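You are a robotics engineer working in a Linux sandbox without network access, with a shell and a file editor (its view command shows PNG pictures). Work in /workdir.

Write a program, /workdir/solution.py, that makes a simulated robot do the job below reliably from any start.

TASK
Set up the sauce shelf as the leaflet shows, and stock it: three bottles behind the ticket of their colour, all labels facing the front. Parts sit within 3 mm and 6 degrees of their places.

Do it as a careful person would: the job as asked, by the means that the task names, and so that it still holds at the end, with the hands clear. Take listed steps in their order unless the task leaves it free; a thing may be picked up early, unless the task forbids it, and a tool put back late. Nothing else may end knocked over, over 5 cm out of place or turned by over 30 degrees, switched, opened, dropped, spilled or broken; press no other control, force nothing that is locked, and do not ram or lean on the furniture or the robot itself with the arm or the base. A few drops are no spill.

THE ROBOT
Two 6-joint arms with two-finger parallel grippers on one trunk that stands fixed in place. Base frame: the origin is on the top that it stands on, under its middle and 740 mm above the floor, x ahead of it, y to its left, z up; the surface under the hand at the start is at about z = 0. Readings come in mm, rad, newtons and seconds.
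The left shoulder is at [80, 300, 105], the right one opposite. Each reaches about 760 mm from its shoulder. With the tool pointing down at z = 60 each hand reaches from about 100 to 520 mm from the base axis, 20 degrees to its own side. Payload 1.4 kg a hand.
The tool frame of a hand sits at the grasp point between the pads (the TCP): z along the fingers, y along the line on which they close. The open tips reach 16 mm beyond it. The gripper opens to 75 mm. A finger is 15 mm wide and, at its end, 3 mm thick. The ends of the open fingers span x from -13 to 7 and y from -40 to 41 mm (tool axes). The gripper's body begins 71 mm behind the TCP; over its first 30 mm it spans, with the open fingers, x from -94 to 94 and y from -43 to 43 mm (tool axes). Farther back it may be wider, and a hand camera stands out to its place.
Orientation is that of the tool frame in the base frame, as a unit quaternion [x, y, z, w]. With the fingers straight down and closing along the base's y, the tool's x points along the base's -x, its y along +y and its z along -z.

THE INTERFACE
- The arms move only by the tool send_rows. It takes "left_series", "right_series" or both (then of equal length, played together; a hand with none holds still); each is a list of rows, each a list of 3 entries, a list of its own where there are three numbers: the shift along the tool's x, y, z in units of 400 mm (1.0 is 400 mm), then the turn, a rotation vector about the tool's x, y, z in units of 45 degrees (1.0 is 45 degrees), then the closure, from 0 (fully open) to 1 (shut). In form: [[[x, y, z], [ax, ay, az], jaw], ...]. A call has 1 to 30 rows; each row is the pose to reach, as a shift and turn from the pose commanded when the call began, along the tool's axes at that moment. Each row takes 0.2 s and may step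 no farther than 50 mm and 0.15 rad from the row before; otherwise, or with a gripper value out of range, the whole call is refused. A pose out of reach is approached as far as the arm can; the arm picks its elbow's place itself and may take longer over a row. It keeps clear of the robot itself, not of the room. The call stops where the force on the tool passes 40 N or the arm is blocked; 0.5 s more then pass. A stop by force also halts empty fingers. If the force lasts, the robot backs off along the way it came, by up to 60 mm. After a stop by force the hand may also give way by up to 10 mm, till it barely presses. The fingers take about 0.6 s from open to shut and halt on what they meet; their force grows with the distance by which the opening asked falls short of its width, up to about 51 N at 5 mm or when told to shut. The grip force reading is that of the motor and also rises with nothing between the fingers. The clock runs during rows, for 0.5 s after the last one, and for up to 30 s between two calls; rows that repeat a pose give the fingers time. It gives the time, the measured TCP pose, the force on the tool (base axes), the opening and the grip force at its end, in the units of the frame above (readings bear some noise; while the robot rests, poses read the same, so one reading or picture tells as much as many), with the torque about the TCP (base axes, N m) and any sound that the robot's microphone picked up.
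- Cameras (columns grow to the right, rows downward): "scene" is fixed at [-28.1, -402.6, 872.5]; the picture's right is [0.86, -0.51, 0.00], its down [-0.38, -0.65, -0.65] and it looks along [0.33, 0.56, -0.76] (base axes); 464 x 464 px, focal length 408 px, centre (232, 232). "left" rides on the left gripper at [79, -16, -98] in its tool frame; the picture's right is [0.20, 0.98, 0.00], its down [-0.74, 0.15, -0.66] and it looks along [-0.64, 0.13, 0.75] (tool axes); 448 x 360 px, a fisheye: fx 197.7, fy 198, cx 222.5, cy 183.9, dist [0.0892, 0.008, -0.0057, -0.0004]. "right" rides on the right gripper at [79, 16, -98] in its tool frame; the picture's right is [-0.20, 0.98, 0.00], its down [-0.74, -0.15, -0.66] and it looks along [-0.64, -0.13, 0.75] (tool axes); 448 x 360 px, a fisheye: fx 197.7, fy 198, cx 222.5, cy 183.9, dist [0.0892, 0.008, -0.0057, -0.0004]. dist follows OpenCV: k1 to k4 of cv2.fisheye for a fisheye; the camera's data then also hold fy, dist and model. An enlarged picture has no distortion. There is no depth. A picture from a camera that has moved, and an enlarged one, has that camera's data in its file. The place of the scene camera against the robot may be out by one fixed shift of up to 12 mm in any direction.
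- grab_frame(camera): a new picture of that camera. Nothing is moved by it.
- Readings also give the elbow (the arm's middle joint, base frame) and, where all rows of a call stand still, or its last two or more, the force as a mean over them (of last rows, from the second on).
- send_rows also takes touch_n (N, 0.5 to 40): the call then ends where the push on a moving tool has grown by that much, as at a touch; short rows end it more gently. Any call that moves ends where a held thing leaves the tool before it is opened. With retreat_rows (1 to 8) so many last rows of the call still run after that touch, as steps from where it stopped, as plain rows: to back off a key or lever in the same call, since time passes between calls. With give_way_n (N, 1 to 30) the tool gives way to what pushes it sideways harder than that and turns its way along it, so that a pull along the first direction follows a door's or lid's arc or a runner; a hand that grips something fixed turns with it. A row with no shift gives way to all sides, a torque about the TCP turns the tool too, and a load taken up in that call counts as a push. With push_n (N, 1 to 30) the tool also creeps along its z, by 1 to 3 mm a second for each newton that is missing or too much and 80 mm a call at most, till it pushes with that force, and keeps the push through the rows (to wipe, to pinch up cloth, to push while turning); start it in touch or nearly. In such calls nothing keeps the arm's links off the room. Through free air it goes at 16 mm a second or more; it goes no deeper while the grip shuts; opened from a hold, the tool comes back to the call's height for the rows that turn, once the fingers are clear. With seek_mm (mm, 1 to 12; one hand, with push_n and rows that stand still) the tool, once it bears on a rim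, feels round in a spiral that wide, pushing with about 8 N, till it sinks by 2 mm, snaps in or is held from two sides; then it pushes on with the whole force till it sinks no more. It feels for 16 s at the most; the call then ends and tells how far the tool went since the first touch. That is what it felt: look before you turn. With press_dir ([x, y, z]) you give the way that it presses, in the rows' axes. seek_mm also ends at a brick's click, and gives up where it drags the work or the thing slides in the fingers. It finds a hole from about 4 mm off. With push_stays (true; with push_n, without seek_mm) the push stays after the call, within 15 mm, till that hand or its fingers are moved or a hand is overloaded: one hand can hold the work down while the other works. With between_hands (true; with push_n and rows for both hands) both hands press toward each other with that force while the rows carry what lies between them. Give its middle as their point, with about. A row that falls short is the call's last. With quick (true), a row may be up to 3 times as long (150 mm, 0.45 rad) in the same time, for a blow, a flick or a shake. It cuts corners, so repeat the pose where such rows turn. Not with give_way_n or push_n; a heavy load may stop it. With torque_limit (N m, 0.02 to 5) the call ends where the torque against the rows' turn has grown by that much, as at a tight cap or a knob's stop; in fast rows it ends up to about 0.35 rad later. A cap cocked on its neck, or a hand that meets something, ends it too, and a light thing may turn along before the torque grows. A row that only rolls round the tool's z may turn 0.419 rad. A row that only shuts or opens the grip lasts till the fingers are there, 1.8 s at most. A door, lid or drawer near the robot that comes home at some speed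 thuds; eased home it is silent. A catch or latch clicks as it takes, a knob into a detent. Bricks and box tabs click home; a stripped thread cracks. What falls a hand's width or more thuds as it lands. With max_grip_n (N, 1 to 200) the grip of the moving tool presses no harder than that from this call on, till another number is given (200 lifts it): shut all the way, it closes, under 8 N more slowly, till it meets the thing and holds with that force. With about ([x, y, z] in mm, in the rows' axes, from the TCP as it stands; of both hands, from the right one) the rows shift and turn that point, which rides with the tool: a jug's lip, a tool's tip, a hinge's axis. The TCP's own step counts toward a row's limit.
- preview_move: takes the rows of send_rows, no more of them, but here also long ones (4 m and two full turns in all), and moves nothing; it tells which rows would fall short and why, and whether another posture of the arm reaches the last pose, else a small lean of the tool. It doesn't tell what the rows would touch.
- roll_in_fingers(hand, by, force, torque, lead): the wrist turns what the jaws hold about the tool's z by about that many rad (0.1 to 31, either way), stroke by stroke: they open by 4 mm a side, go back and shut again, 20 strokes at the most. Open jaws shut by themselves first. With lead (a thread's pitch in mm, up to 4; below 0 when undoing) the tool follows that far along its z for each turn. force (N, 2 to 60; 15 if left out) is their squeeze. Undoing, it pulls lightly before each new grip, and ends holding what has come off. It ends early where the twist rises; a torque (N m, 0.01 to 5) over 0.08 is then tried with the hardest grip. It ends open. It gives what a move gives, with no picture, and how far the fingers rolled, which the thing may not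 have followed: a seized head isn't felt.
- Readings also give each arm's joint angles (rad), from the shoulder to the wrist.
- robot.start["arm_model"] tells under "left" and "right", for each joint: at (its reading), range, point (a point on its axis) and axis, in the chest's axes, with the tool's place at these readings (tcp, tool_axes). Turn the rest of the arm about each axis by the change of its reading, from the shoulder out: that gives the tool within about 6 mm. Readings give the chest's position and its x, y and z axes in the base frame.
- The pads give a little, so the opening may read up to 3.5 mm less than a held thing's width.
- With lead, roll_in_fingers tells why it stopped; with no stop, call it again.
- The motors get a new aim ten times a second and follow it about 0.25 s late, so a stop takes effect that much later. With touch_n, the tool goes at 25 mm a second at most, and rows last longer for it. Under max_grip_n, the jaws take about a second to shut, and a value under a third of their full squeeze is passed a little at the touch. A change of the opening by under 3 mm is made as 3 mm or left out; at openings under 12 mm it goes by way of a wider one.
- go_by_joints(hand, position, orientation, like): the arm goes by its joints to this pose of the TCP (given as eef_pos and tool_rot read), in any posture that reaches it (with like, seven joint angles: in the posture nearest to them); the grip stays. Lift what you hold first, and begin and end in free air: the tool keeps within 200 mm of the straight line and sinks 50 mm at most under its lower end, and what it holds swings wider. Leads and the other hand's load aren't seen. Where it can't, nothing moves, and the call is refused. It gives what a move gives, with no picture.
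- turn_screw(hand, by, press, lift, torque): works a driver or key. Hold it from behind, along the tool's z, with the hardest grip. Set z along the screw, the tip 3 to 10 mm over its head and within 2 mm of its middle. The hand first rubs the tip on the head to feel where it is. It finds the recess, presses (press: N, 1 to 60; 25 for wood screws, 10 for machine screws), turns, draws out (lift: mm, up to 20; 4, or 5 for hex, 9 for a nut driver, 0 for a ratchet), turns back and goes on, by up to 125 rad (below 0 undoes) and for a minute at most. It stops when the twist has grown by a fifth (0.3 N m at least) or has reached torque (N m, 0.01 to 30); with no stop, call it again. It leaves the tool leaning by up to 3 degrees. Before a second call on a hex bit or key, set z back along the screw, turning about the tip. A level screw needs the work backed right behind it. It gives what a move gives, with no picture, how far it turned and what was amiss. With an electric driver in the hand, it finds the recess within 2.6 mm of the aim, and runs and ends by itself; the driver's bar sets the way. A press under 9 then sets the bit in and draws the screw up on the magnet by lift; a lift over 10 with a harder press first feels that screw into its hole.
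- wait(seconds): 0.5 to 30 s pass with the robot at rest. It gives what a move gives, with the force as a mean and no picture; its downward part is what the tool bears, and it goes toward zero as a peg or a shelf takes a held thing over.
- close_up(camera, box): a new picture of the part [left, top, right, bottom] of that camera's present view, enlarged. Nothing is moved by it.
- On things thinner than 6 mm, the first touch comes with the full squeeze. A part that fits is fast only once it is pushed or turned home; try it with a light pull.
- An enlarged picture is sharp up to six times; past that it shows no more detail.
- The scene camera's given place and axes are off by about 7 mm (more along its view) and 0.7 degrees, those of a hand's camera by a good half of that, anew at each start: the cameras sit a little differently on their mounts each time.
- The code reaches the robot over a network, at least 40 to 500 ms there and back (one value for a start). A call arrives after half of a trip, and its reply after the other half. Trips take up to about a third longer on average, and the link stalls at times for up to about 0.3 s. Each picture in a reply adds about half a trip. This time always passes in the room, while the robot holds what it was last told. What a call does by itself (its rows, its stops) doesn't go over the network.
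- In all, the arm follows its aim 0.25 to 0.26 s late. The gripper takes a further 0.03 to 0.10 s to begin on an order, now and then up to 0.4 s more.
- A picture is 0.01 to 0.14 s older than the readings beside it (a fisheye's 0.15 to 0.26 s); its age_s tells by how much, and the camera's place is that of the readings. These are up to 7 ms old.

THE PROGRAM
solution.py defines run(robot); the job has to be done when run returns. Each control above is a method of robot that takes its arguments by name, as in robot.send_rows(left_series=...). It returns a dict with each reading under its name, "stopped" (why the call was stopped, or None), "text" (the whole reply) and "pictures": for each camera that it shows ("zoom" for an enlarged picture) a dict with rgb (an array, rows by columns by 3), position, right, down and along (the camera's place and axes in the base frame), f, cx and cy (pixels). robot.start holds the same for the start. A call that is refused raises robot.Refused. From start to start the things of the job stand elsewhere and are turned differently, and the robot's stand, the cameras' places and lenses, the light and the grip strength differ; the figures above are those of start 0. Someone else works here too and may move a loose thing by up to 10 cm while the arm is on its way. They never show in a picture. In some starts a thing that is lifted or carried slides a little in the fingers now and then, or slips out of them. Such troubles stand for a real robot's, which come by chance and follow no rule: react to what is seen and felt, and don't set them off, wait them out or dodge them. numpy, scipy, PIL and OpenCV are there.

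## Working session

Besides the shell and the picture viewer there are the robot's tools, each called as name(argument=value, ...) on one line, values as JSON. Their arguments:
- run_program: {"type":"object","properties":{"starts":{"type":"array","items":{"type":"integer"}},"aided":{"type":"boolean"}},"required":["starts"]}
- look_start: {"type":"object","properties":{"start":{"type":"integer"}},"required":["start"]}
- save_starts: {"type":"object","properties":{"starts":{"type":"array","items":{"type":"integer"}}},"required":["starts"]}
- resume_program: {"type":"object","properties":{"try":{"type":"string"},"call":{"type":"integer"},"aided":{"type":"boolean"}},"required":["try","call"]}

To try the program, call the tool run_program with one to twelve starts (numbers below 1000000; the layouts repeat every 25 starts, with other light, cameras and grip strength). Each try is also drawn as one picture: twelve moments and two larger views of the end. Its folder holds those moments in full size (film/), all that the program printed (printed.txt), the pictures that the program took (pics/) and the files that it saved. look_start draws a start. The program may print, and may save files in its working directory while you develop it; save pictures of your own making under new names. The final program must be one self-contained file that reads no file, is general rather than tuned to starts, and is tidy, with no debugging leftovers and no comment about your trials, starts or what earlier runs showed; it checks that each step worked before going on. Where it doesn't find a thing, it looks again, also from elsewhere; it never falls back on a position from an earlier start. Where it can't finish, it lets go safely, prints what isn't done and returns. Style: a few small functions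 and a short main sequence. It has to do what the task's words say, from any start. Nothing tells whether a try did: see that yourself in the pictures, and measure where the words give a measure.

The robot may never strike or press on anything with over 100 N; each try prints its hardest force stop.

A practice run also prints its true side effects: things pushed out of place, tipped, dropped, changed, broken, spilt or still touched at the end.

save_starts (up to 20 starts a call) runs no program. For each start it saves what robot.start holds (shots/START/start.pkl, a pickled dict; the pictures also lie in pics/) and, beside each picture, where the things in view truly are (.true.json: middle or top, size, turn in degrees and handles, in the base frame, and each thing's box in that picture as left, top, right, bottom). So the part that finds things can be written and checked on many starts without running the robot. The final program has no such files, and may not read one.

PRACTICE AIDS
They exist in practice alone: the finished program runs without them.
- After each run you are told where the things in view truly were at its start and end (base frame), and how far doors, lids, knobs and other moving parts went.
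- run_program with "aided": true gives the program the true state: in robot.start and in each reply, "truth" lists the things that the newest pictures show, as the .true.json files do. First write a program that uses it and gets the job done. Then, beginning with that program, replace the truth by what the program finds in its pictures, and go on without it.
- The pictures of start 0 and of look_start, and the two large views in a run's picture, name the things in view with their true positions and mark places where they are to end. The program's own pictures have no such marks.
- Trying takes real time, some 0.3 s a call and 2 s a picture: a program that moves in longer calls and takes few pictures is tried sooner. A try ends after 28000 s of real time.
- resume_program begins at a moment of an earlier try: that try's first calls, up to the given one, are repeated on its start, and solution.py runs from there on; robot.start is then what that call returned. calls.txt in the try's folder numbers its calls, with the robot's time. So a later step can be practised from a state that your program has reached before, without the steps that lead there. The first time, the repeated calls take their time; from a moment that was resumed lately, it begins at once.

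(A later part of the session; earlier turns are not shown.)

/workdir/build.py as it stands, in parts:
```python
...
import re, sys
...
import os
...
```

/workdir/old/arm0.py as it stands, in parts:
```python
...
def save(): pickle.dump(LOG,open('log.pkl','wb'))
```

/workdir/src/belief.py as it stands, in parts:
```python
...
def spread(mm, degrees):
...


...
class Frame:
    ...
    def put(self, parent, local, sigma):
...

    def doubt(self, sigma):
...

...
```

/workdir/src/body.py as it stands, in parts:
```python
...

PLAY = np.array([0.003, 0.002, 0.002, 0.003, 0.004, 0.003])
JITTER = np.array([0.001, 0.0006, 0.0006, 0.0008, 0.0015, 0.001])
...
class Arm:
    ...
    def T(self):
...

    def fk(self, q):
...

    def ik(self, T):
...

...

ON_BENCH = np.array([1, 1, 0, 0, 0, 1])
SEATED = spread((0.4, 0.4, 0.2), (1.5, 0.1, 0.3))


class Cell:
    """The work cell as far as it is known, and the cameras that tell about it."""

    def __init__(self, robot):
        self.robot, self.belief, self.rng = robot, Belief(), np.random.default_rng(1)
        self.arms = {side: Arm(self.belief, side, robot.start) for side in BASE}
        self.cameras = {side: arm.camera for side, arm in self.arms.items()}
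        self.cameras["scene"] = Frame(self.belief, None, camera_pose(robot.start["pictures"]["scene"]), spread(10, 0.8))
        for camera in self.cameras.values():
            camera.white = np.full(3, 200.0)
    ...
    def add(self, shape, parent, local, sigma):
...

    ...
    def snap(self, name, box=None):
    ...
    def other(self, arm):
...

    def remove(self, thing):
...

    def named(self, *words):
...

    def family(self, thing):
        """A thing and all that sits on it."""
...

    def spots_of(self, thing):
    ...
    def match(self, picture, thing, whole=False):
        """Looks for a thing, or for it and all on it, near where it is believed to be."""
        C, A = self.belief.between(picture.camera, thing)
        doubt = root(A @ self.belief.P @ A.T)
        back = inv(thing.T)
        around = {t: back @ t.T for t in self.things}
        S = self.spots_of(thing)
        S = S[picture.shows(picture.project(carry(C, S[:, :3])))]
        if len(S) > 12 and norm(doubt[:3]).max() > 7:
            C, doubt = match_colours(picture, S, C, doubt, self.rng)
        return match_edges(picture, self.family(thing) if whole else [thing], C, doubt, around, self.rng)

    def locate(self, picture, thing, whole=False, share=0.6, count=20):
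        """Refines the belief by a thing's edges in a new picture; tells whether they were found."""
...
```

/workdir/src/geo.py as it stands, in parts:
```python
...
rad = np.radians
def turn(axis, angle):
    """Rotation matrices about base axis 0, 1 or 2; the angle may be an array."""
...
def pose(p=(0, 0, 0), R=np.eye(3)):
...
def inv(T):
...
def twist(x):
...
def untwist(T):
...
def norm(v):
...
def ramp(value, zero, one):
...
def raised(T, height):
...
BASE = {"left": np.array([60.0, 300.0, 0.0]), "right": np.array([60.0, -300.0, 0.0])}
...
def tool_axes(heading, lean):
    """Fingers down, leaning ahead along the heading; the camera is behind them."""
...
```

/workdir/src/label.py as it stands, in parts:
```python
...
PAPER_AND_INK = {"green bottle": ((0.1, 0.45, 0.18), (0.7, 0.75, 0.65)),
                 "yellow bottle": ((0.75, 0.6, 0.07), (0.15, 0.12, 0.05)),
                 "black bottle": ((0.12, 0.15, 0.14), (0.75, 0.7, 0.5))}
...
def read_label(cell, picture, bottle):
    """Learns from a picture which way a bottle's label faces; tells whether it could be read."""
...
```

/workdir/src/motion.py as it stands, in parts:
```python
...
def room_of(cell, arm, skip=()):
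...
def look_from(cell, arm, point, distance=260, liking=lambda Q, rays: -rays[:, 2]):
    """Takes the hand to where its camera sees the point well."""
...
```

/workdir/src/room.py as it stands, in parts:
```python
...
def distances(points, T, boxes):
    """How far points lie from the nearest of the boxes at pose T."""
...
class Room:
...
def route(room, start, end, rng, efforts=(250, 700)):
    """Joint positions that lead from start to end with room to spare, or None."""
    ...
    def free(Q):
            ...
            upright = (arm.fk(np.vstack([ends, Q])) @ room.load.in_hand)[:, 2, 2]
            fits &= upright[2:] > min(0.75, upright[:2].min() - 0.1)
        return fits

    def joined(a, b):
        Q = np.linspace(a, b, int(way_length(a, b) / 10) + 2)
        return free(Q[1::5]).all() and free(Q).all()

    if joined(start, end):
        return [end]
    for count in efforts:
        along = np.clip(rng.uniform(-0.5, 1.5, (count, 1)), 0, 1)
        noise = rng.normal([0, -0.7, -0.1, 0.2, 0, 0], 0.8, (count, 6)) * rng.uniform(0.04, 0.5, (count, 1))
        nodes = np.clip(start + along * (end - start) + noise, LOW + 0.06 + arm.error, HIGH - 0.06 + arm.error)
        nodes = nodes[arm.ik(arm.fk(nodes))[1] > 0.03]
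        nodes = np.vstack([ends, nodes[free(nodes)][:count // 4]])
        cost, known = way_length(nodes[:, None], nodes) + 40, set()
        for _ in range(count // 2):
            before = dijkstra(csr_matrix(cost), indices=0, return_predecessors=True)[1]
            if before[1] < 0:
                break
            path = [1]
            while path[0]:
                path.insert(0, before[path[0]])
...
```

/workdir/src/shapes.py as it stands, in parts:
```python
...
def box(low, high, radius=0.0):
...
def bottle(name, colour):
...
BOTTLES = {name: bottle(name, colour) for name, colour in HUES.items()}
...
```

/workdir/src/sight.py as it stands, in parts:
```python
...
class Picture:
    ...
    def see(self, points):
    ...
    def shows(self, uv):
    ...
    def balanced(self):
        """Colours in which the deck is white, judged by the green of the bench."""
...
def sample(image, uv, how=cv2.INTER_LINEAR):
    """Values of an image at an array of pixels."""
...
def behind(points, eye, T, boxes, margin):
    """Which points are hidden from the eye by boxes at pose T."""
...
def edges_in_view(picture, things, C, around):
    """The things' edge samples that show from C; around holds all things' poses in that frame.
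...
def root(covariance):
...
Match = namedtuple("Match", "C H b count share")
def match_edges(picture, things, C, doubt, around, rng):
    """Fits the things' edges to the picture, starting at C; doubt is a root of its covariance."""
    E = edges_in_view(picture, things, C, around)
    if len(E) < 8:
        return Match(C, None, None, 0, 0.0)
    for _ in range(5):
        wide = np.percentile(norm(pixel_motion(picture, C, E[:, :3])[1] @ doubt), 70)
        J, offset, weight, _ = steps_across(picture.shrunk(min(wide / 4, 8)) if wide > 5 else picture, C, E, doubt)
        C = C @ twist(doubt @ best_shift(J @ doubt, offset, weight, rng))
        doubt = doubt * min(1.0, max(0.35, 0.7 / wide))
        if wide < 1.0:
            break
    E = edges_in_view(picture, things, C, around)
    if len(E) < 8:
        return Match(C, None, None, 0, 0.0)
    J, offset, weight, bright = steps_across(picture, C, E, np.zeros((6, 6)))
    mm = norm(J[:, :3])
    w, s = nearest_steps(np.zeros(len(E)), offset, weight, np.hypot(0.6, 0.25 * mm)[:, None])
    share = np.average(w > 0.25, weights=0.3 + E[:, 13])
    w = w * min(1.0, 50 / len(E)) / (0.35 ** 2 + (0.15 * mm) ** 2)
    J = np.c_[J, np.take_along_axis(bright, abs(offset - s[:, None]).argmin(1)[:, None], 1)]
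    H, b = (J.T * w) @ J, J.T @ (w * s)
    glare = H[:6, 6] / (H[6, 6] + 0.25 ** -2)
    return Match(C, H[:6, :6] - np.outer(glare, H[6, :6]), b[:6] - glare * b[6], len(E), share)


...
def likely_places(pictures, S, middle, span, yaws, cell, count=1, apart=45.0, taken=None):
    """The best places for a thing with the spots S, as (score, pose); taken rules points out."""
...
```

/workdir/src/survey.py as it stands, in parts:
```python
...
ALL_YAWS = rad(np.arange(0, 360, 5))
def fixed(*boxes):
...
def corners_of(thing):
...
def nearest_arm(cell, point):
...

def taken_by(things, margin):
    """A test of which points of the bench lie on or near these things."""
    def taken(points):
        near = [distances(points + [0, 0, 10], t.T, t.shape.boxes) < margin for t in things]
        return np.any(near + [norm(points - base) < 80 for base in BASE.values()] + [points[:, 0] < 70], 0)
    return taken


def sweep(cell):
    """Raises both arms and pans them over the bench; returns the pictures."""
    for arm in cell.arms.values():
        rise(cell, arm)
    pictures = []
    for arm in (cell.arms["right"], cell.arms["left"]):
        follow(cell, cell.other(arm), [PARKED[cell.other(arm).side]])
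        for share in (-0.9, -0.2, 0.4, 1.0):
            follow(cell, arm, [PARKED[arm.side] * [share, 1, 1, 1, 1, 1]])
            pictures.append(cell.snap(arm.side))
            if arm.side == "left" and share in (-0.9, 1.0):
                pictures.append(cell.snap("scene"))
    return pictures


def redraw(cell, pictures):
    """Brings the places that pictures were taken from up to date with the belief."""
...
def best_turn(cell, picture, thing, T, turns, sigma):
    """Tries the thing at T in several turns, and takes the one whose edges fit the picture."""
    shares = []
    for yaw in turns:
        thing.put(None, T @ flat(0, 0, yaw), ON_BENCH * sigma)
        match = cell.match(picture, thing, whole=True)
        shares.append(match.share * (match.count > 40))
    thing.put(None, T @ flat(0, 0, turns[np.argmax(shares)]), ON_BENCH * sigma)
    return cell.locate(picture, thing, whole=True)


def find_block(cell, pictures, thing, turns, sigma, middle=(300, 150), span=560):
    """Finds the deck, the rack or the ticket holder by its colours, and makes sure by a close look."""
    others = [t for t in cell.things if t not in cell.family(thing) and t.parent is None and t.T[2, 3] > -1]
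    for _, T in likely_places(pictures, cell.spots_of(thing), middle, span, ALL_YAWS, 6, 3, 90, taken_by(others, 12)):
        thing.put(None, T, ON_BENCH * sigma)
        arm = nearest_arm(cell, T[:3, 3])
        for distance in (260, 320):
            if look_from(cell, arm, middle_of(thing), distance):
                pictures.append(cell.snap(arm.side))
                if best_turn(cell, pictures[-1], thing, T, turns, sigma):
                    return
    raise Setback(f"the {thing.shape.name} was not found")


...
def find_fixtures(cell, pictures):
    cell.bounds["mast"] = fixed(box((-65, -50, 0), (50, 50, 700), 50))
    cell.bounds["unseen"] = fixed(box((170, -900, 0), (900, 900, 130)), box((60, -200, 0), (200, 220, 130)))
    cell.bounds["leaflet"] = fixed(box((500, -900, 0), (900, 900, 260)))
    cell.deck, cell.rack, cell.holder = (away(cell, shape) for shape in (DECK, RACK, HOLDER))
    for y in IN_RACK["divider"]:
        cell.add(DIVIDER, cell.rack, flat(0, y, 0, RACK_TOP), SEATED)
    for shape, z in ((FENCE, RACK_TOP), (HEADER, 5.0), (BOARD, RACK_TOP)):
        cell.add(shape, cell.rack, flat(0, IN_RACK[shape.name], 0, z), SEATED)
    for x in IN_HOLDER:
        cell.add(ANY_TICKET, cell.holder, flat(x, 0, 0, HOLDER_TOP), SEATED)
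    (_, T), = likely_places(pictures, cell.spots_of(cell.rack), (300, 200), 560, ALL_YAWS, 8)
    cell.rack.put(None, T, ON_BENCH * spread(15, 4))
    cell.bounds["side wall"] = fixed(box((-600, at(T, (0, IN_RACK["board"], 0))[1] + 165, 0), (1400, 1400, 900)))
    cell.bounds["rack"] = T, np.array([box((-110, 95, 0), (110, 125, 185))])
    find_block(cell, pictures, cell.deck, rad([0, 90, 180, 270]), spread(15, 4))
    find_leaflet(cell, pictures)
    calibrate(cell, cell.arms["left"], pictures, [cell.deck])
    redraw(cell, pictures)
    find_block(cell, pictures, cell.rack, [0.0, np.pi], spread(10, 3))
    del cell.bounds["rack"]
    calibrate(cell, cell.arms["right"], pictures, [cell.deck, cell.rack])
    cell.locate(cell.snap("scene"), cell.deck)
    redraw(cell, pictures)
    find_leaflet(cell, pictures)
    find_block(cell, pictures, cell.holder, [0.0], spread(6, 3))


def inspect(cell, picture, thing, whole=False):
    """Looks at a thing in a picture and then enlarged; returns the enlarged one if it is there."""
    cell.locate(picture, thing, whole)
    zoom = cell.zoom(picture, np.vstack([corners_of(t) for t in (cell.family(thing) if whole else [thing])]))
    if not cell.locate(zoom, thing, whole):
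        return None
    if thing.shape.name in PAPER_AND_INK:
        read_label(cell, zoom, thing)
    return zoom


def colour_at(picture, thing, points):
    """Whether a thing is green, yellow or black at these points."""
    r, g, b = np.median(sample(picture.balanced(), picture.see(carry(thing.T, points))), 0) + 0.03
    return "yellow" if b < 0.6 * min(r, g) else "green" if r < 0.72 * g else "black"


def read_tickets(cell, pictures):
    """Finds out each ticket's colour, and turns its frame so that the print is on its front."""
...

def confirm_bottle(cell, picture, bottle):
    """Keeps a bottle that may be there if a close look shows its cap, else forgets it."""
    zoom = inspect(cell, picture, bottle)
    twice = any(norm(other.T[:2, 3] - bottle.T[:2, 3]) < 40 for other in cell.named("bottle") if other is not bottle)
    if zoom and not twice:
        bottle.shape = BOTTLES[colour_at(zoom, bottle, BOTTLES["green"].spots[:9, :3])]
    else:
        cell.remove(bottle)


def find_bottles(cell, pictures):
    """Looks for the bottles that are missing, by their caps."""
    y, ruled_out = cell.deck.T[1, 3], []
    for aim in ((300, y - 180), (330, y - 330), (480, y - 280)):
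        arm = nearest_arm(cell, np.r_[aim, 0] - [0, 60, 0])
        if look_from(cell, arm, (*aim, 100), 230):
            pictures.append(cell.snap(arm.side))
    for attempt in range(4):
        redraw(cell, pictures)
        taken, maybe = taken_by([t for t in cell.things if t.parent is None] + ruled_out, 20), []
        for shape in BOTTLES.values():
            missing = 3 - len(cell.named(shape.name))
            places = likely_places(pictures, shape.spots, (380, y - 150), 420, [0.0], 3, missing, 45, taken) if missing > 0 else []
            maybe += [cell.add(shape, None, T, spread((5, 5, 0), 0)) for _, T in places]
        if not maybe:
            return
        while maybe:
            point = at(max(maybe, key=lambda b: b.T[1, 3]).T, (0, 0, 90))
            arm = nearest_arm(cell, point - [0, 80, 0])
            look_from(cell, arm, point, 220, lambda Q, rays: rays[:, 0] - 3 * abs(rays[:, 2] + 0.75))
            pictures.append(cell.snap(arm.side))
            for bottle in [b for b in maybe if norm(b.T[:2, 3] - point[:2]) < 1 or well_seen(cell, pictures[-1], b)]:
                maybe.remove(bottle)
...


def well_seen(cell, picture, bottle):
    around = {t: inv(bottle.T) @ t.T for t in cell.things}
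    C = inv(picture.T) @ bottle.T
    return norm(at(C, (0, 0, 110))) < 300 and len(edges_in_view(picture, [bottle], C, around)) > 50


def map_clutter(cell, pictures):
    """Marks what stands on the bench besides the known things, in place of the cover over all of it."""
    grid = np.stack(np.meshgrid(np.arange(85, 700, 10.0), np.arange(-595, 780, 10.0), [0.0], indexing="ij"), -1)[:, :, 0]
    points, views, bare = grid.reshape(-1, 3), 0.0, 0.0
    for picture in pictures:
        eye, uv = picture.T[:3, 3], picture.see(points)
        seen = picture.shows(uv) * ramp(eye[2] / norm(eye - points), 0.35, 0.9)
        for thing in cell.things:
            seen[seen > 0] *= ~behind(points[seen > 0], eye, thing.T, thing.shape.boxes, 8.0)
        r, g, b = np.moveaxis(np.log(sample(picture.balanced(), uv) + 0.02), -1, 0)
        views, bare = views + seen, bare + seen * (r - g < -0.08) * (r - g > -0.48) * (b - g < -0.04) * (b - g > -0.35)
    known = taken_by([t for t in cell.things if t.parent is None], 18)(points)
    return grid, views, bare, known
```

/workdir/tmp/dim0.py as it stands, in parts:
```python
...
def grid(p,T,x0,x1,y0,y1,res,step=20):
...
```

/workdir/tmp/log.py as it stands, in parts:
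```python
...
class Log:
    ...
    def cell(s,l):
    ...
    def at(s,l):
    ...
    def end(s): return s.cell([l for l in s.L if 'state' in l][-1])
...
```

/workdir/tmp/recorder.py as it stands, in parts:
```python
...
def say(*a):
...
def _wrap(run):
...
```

View /workdir/tmp/a.png

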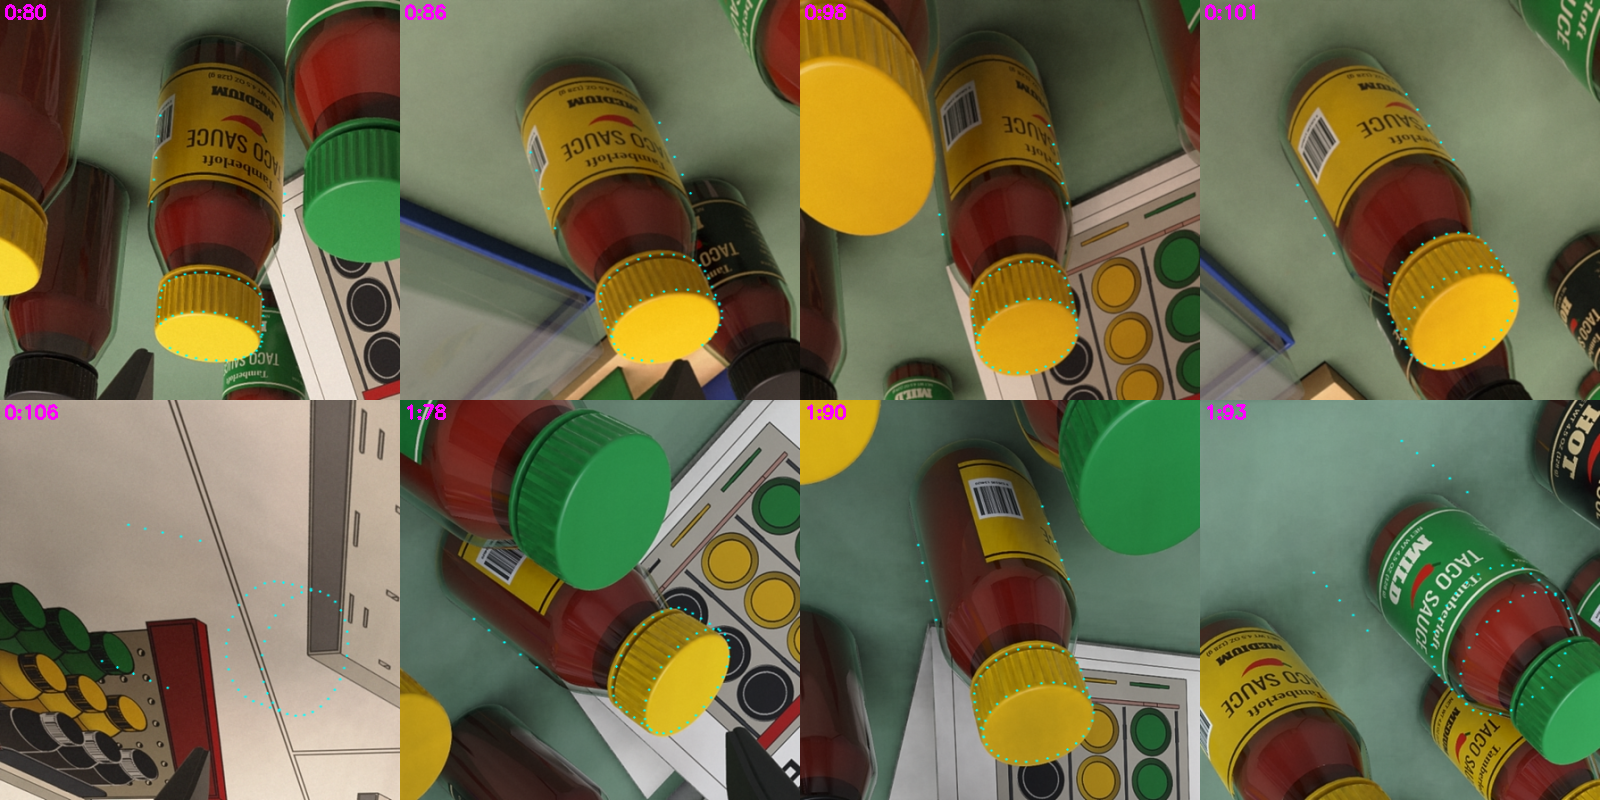

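```bash
cd /workdir && python - <<'E'
s=open('src/sight.py').read()
s=s.replace('''    return Match(C, H[:6, :6] - np.outer(glare, H[6, :6]), b[:6] - glare * b[6], len(E), share)
''','''    H, b = H[:6, :6] - np.outer(glare, H[6, :6]), b[:6] - glare * b[6]
    blur = np.linalg.inv(np.eye(6) + H * spread(0.3 / np.median(mm), 0) ** 2)
    return Match(C, blur @ H, blur @ b, len(E), share)
''')
open('src/sight.py','w').write(s)
s=open('src/body.py').read()
s=s.replace("doubt = root(A @ self.belief.P @ A.T)","doubt = root(A @ self.belief.P @ A.T + np.diag(spread(0.5, 0.1) ** 2))")
open('src/body.py','w').write(s)
s=open('src/survey.py').read()
a=s.index('def inspect('); b=s.index('def colour_at(')
s=s[:a]+'''def inspect(cell, picture, thing, whole=False, share=0.6):
    """Locates a thing in an enlarged part of the picture, which is returned if the thing is there."""
    zoom = cell.zoom(picture, np.vstack([corners_of(t) for t in (cell.family(thing) if whole else [thing])]))
    if not cell.locate(zoom, thing, whole, share):
        return None
    if thing.shape.name in PAPER_AND_INK:
        read_label(cell, zoom, thing)
    picture.T = zoom.T
    return zoom


'''+s[b:]
s=s.replace('''    zoom = inspect(cell, picture, bottle)
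    twice = any(norm(other.T[:2, 3] - bottle.T[:2, 3]) < 40''','''    zoom = inspect(cell, picture, bottle, share=0.68)
    twice = any(norm(other.T[:2, 3] - bottle.T[:2, 3]) < 48''')
s=s.replace("maybe += [cell.add(shape, None, T, spread((5, 5, 0), 0)) for _, T in places]","maybe += [cell.add(shape, None, T, spread((6, 6, 0), 0)) for _, T in places]")
open('src/survey.py','w').write(s)
E
cd tmp && cat > s7.py <<'E'
from log import *
for r in sorted(glob.glob('/workdir/runs/017_*')):
    G=Log(r); o=[]
    for w,z in zip(G.snaps,G.snaps[1:]):
        if 'confirm_bottle' in z['by'] and w['box'] is None:
            c,p=G.at(w); c2,p2=G.at(z); B=c2.named('bottle'); i=c2.things.index(min(B,key=lambda b:norm(p2.see(at(b.T,(0,0,70))[None])[0]-224)))
            G.now=z; p2=c.snap(z['cam'],z['box']); b=c.things[i]; b.doubt(spread((6,6,0),0)); m=c.match(p2,b); o.append(f'{b.shape.name[0]}{m.share:.2f}')
    print(G.number,*o)
E
python s7.py
cat > s8.py <<'E'
from log import *
ims=[]
for r in sorted(glob.glob('/workdir/runs/017_*')):
    G=Log(r); c=G.end(); P=[]
    for l in G.snaps:
        if l['box'] is None:
            c2,p=G.at(l); p.camera=c.cameras[l['cam']]; P.append(p)
    redraw(c,P); t=time.time(); grid,views,bare,known=map_clutter(c,P); sh=grid.shape[:2]
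    f=(bare/(views+1e-6)).reshape(sh); v=views.reshape(sh); k=known.reshape(sh)
    im=np.uint8(np.stack([255*(1-f),255*f,0*f],-1)*np.clip(v,0,1)[...,None]); im[k]=im[k]//3+np.uint8([0,0,170])
    ims.append(cv2.resize(im[::-1,::-1],None,fx=5,fy=5,interpolation=cv2.INTER_NEAREST)); cv2.putText(ims[-1],str(G.number),(4,22),0,.8,(255,255,255),2)
print(time.time()-t)
Image.fromarray(np.vstack([np.hstack(ims[i:i+2]) for i in range(0,8,2)])).save('a.png')
E
python s8.py
```

```text
0 g0.73 g0.75 g0.52 b0.83 b0.83 y0.81 y0.86 y0.16 y0.23 y0.26 y0.62
1 g0.91 b0.96 g0.96 y0.87 y0.57 y0.20
14 b0.86 g0.87 y0.87 g0.98 y0.96 b0.96 y0.94
22 g0.62 y1.00 g0.92 g0.95 y0.84
23 g0.84 y0.84 g0.89 g0.82 b0.94 b0.86
5 g0.89 g1.00
6 g0.97 g0.87 y0.89
7 g0.78 y0.87 g0.93 y0.90
0.9411437511444092
```

View /workdir/tmp/a.png

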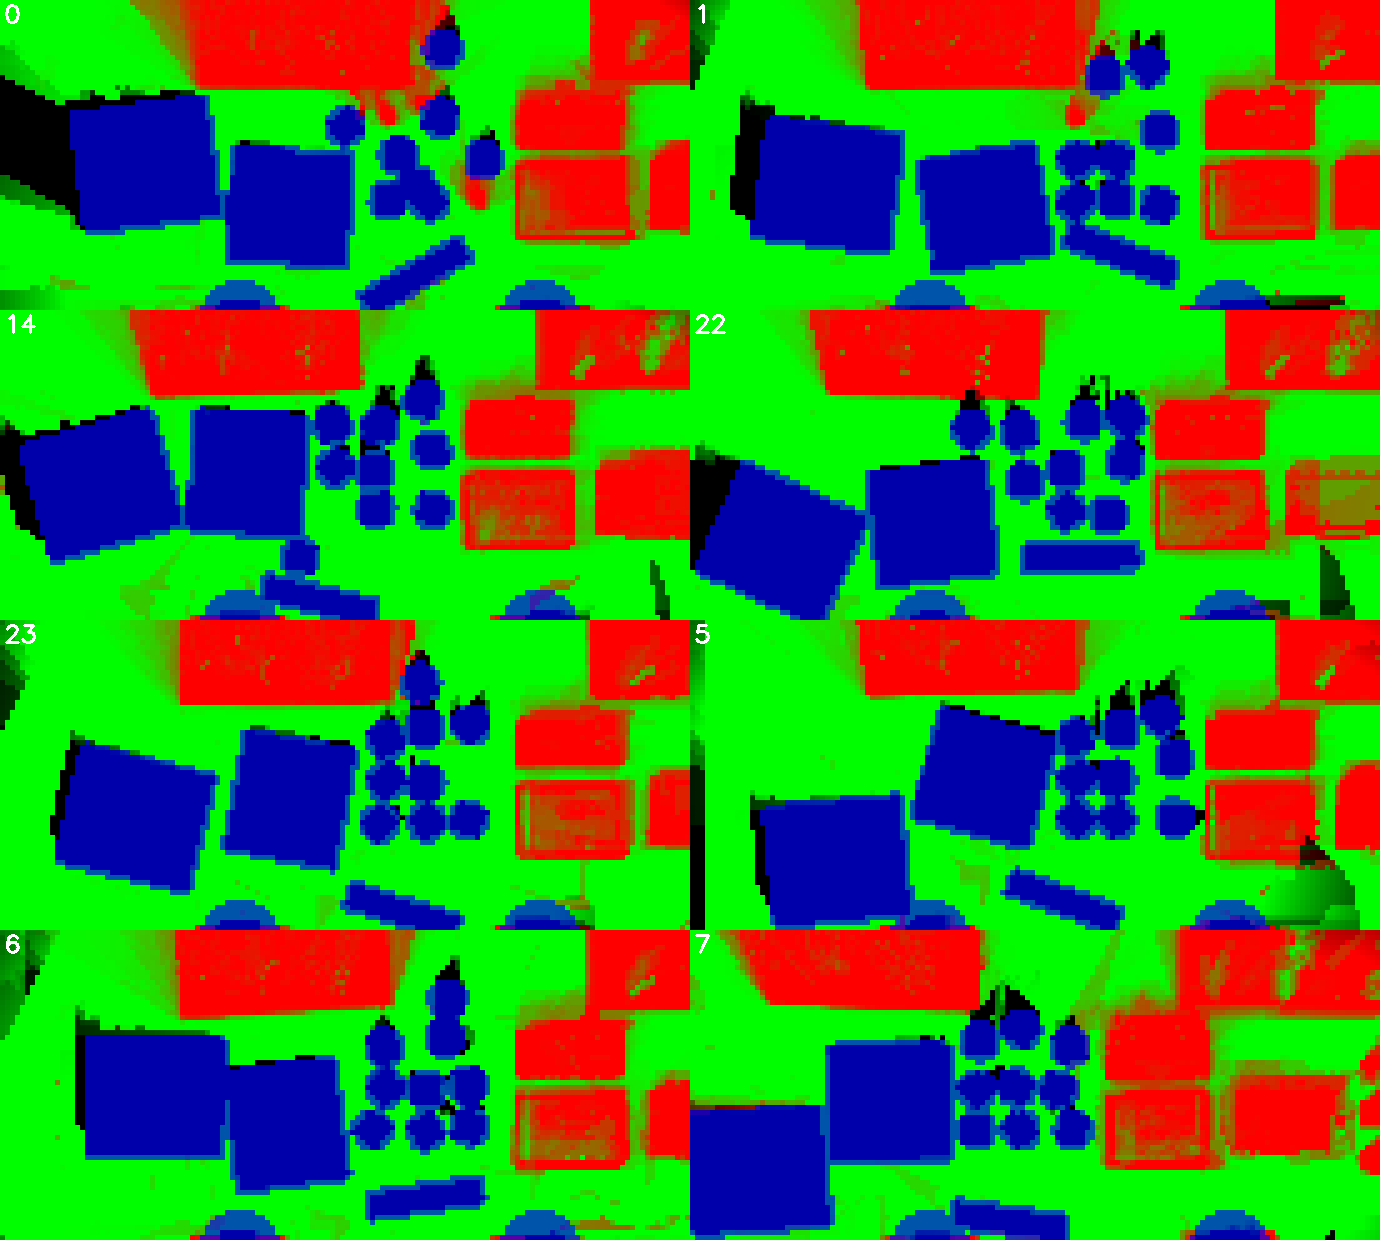

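```bash
cd /workdir/tmp && cat > s7.py <<'E'
from log import *
for r in sorted(glob.glob('/workdir/runs/017_*')):
    G=Log(r); o=[]
    for w,z in zip(G.snaps,G.snaps[1:]):
        if 'confirm_bottle' in z['by'] and w['box'] is None:
            c,p=G.at(w); c2,p2=G.at(z); B=c2.named('bottle'); i=c2.things.index(min(B,key=lambda b:norm(p2.see(at(b.T,(0,0,70))[None])[0]-224)))
            G.now=z; p2=c.snap(z['cam'],z['box']); b=c.things[i]; b.put(None,c2.things[i].T,spread((5,5,3),0)); c.locate(p2,b,share=0);c.locate(p2,b,share=0); m=c.match(p2,b); o.append(f'{z["cam"][0]}{b.shape.name[0]}{m.share:.2f}({b.T[0,3]:.0f},{b.T[1,3]:.0f},{b.T[2,3]:.1f})')
    print(G.number,*o); c=G.end()
    for s,a in c.arms.items(): print('    ',s,np.degrees(c.belief.x[a.offset]),c.belief.x[a.base],c.belief.x[a.camera.part][:3],np.degrees(c.belief.x[a.camera.part][3:]))
E
python s7.py
```

```text
0 lg0.98(451,93,1.6) rg0.77(298,-77,-1.4) rg0.85(602,-108,-3.3) rb0.87(464,-98,2.2) rb0.82(381,-186,-3.1) ry0.88(463,5,1.5) ry0.86(295,-175,0.2) ly0.13(610,184,-0.4) ry0.38(243,-65,2.3) ry0.27(356,64,0.3) ry0.62(332,-48,1.5)
     left [-0.59 -0.34  0.24 -1.14  1.89 -0.51] [-2.29 -0.24 -3.14] [-2.7   0.88 -3.5 ] [-0.33  0.18  0.25]
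     right [ 0.02 -0.11  0.55 -2.07 -2.11  4.92] [-3.92 -3.63 -1.6 ] [-2.33  4.29 -1.8 ] [ 0.16 -0.12 -0.37]
1 rg0.91(387,10,0.4) rb0.98(297,12,-0.3) rg0.96(568,-137,0.0) ry0.83(463,12,0.9) ry0.38(266,-104,3.4) ly0.18(604,227,-1.8)
     left [ 0.03 -0.44  0.21 -1.2  -0.49  4.12] [-2.46  1.08 -1.87] [-1.83  1.38 -8.46] [0.19 0.34 0.17]
     right [ 0.34 -0.03  0.28  1.58 -1.54  4.85] [-3.86  1.19  0.19] [0.   1.4  1.62] [-0.02  0.14 -0.05]
14 lb0.94(212,180,1.3) lg0.96(389,110,1.8) ry0.85(383,28,-0.3) rg0.98(519,-66,-1.0) ry0.98(300,-88,2.4) rb0.96(420,-85,1.4) ly0.94(469,114,-0.9)
     left [ 0.38 -0.33  0.26 -0.82 -1.02  0.61] [-2.05 -1.49 -3.45] [-1.94  0.85  8.78] [-0.12 -0.02 -0.05]
     right [ 0.15  0.52  0.02 -2.39 -0.45  2.78] [-3.98  1.71  1.33] [3.11 5.69 0.8 ] [-0.16  0.07 -0.09]
22 lg0.96(464,217,0.6) ly0.92(456,120,-0.2) rg0.88(298,27,2.1) rg0.90(486,-93,-3.2) ry0.84(379,28,0.6)
     left [-0.66 -0.61  1.29  2.17  3.08  1.7 ] [-3.25  4.71 -0.2 ] [ 2.51  6.13 -0.63] [0.23 0.11 0.05]
     right [ 1.    0.1   0.49 -1.02 -2.8   2.58] [-4.75 -3.39 -1.32] [0.83 4.29 2.91] [ 0.03  0.23 -0.02]
23 rg0.96(303,-74,1.6) ry0.85(465,6,-3.8) rg0.91(381,8,0.7) rg0.94(578,-63,-3.9) rb0.97(492,-161,0.7) rb0.94(487,-69,-0.1)
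     left [-0.4  -0.77  0.59  1.34  3.49  1.  ] [-1.48  1.24 -2.61] [-2.36  3.68  0.96] [0.5  0.16 0.15]
     right [ 0.67 -0.14  0.55  1.72 -1.49 -1.62] [-2.51 -2.5  -1.85] [-2.35  0.76  1.86] [-0.01 -0.3  -0.19]
5 rg0.88(387,8,0.2) rg0.98(507,-163,-1.2)
     left [-0.09 -0.15 -0.04 -1.51 -0.01  0.5 ] [-1.44  1.29 -1.59] [-0.57  0.99  0.6 ] [-0.26 -0.14 -0.12]
     right [ 0.16  0.32  0.25 -3.71 -1.46 -0.02] [-3.38  0.42 -0.28] [-0.64  0.84  5.12] [0.04 0.05 0.08]
6 rg0.95(387,9,0.1) rg0.97(563,-116,-1.9) ry0.90(383,-74,0.4)
     left [-0.02 -0.41  0.34  2.88  0.97 -1.9 ] [-1.38  2.32 -1.55] [-0.54  3.62  0.39] [0.21 0.02 0.17]
     right [ 0.23  0.4   0.4  -2.35 -2.08  1.55] [-3.79  0.24  1.19] [ 0.84  2.38 -8.03] [-0.29  0.43  0.3 ]
7 lg0.94(304,121,2.0) ly0.95(385,126,-0.7) lg0.94(466,19,-1.3) ry0.92(300,15,0.7)
     left [ 0.02 -0.33  0.82  2.5  -0.55  0.57] [-1.14 -0.74 -0.09] [ 3.87  0.09 11.28] [-0.14  0.16  0.01]
     right [ 0.16  0.25  1.02  1.79 -0.81 -0.04] [-3.21 -0.11  0.82] [ 4.26 -0.03 -3.94] [-0.09  0.02 -0.08]
```

```bash
cd /workdir && python - <<'E'
s=open('src/body.py').read()
s=s.replace("PLAY = np.array([0.003, 0.002, 0.002, 0.003, 0.004, 0.003])","PLAY = np.array([0.003, 0.003, 0.003, 0.004, 0.004, 0.004])")
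s=s.replace("ON_BENCH = np.array([1, 1, 0, 0, 0, 1])\n","")
s=s.replace('''class Cell:
''','''def on_bench(mm, degrees):
    return spread((mm, mm, 1.5), (0.15, 0.15, degrees))


class Cell:
''')
open('src/body.py','w').write(s)
s=open('src/survey.py').read()
s=s.replace("ON_BENCH * sigma","sigma").replace("ON_BENCH * spread(15, 4)","on_bench(15, 4)")
s=s.replace("rad([0, 90, 180, 270]), spread(15, 4))","rad([0, 90, 180, 270]), spread((15, 15, 0), (0, 0, 4)))").replace("[0.0, np.pi], spread(10, 3))","[0.0, np.pi], on_bench(10, 3))").replace("[0.0], spread(6, 3))","[0.0], on_bench(6, 3))")
s=s.replace('''    others = [t for t in cell.things if t not in cell.family(thing) and t.parent is None and t.T[2, 3] > -1]
    for _, T in likely_places(pictures, cell.spots_of(thing), middle, span, ALL_YAWS, 6, 3, 90, taken_by(others, 12)):''','''    for _, T in likely_places(pictures, cell.spots_of(thing), middle, span, ALL_YAWS, 6, 3, 90, taken_by(cell, 12, thing)):''')
a=s.index('def taken_by('); b=s.index('def sweep(')
s=s[:a]+'''def taken_by(cell, margin, but=None):
    """A test of which points of the bench lie near the robot, the leaflet or a known thing."""
    solids = [(t.T, t.shape.boxes) for t in cell.things if t.parent is None and t is not but] + [cell.bounds["leaflet"]]

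    def taken(points):
        near = [distances(points + [0, 0, 10], *solid) < margin for solid in solids]
        return np.any(near + [norm(points - base) < 80 for base in BASE.values()] + [points[:, 0] < 70], 0)
    return taken


'''+s[b:]
s=s.replace('''fixed(box((500, -900, 0), (900, 900, 260)))''','''fixed(box((500, -900, 0), (900, 900, 260)))''')
a=s.index('def find_bottles(')
s=s[:a]+'''def well_seen(cell, picture, bottle):
    around = {t: inv(bottle.T) @ t.T for t in cell.things}
    C = inv(picture.T) @ bottle.T
    return norm(at(C, (0, 0, 110))) < 300 and len(edges_in_view(picture, [bottle], C, around)) > 56


def overlook(cell, pictures, aims):
    for aim in aims:
        arm = nearest_arm(cell, np.r_[aim, 0] - [0, 60, 0])
        if look_from(cell, arm, (*aim, 100), 230):
            pictures.append(cell.snap(arm.side))


def find_bottles(cell, pictures, middle, span):
    """Looks for the bottles that are missing, by their caps."""
    for attempt in range(4):
        redraw(cell, pictures)
        taken, maybe = taken_by(cell, 20), []
        for shape in BOTTLES.values():
            missing = 3 - len(cell.named(shape.name))
            if missing > 0:
                places = likely_places(pictures, shape.spots, middle, span, [0.0], 3, missing + attempt // 2, 45, taken)
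                maybe += [cell.add(shape, None, T, on_bench(6, 1)) for _, T in places]
        while maybe:
            first, side = max(maybe, key=lambda b: b.T[1, 3]), turn(2, (0, 1, -1, 0.5)[attempt])[:, 0]
            point = at(first.T, (0, 0, 90))
            arm = nearest_arm(cell, point - [0, 80, 0])
            look_from(cell, arm, point, 220, lambda Q, rays: rays @ side - 3 * abs(rays[:, 2] + 0.75))
            pictures.append(cell.snap(arm.side))
            for bottle in [b for b in maybe if b is first or well_seen(cell, pictures[-1], b)]:
                maybe.remove(bottle)
                confirm_bottle(cell, pictures[-1], bottle)


def map_clutter(cell, pictures):
    """Marks what else stands on the bench, in place of the cover over all that was unseen."""
    xs, ys = np.arange(90, 700, 15.0), np.arange(-600, 780, 15.0)
    points, views, bare = np.array(list(itertools.product(xs, ys, [0.0]))), 0.0, 0.0
    for picture in pictures:
        eye, uv = picture.T[:3, 3], picture.see(points)
        seen = picture.shows(uv) * ramp(eye[2] / norm(eye - points), 0.35, 0.9)
        for thing in cell.things:
            seen[seen > 0] *= ~behind(points[seen > 0], eye, thing.T, thing.shape.boxes, 8.0)
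        r, g, b = np.moveaxis(np.log(sample(picture.balanced(), uv) + 0.02), -1, 0)
        views, bare = views + seen, bare + seen * (abs(r - g + 0.28) < 0.2) * (abs(b - g + 0.195) < 0.155)
    clutter = np.where(views > 0.5, (bare < 0.45 * views) & ~taken_by(cell, 22)(points), ~taken_by(cell, 90)(points))
    clutter = cv2.morphologyEx(np.uint8(clutter.reshape(len(xs), -1)), cv2.MORPH_OPEN, np.ones((3, 3)))
    runs = [(x, np.flatnonzero(np.diff(np.r_[0, row, 0])).reshape(-1, 2)) for x, row in zip(xs, clutter)]
    cell.bounds["unseen"] = fixed(box((800, 0, 0), (810, 10, 10)),
                                  *(box((x - 10, ys[a] - 10, 0), (x + 10, ys[b - 1] + 10, 110)) for x, ends in runs for a, b in ends))


def survey(cell):
    """Finds all that the job needs, and learns how the arms truly stand."""
    pictures = sweep(cell)
    find_fixtures(cell, pictures)
    read_tickets(cell, pictures)
    y = cell.deck.T[1, 3]
    overlook(cell, pictures, [(300, y - 180), (330, y - 330), (480, y - 280)])
    find_bottles(cell, pictures, (380, y - 150), 420)
    redraw(cell, pictures)
    map_clutter(cell, pictures)
'''
open('src/survey.py','w').write(s)
s=open('src/room.py').read()
s=s.replace('''    if joined(start, end):
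        return [end]
''','''    if joined(start, end):
        return [end]
    first = arm.fk(start)
    line = [first @ twist(untwist(inv(first) @ arm.fk(end)) * share) for share in np.linspace(0, 1, 7)]
    line = arm.ik(np.array([raised(T, height) for T in line for height in (0, 40, 90)]))[0]
''').replace('''        nodes = nodes[arm.ik(arm.fk(nodes))[1] > 0.03]
        nodes = np.vstack([ends, nodes[free(nodes)][:count // 4]])''','''        nodes = np.vstack([line, nodes])
        nodes = nodes[(arm.ik(arm.fk(nodes))[1] > 0.03) & (abs(arm.ik(arm.fk(nodes))[0] - nodes) < 0.01).all(1)]
        nodes = np.vstack([ends, nodes[free(nodes)][:count // 4]])''')
open('src/room.py','w').write(s)
E
cat > tmp/m1.py <<'E'
def run(robot):
    cell = Cell(robot)
    survey(cell)
    say("labelled", [(b.shape.name[0], b.labelled) for b in cell.named("bottle")])
run = _wrap(run)
E
python build.py dev tmp/m1.py && python - <<'E'
import sys; sys.path.insert(0,'/workdir/tmp')
from log import *
G=Log('017_start5'); c=G.end(); P=[]
for l in G.snaps:
    if l['box'] is None: c2,p=G.at(l); p.camera=c.cameras[l['cam']]; P.append(p)
redraw(c,P); map_clutter(c,P); print(len(c.bounds['unseen'][1]))
a=c.arms['left']; t=time.time(); print(len(route(room_of(c,a),a.q,a.ik(pose((300,450,150),tool_axes(.5,.3)))[0],c.rng)),time.time()-t)
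E
```

```text
1471 lines
49
1 0.005360126495361328
```

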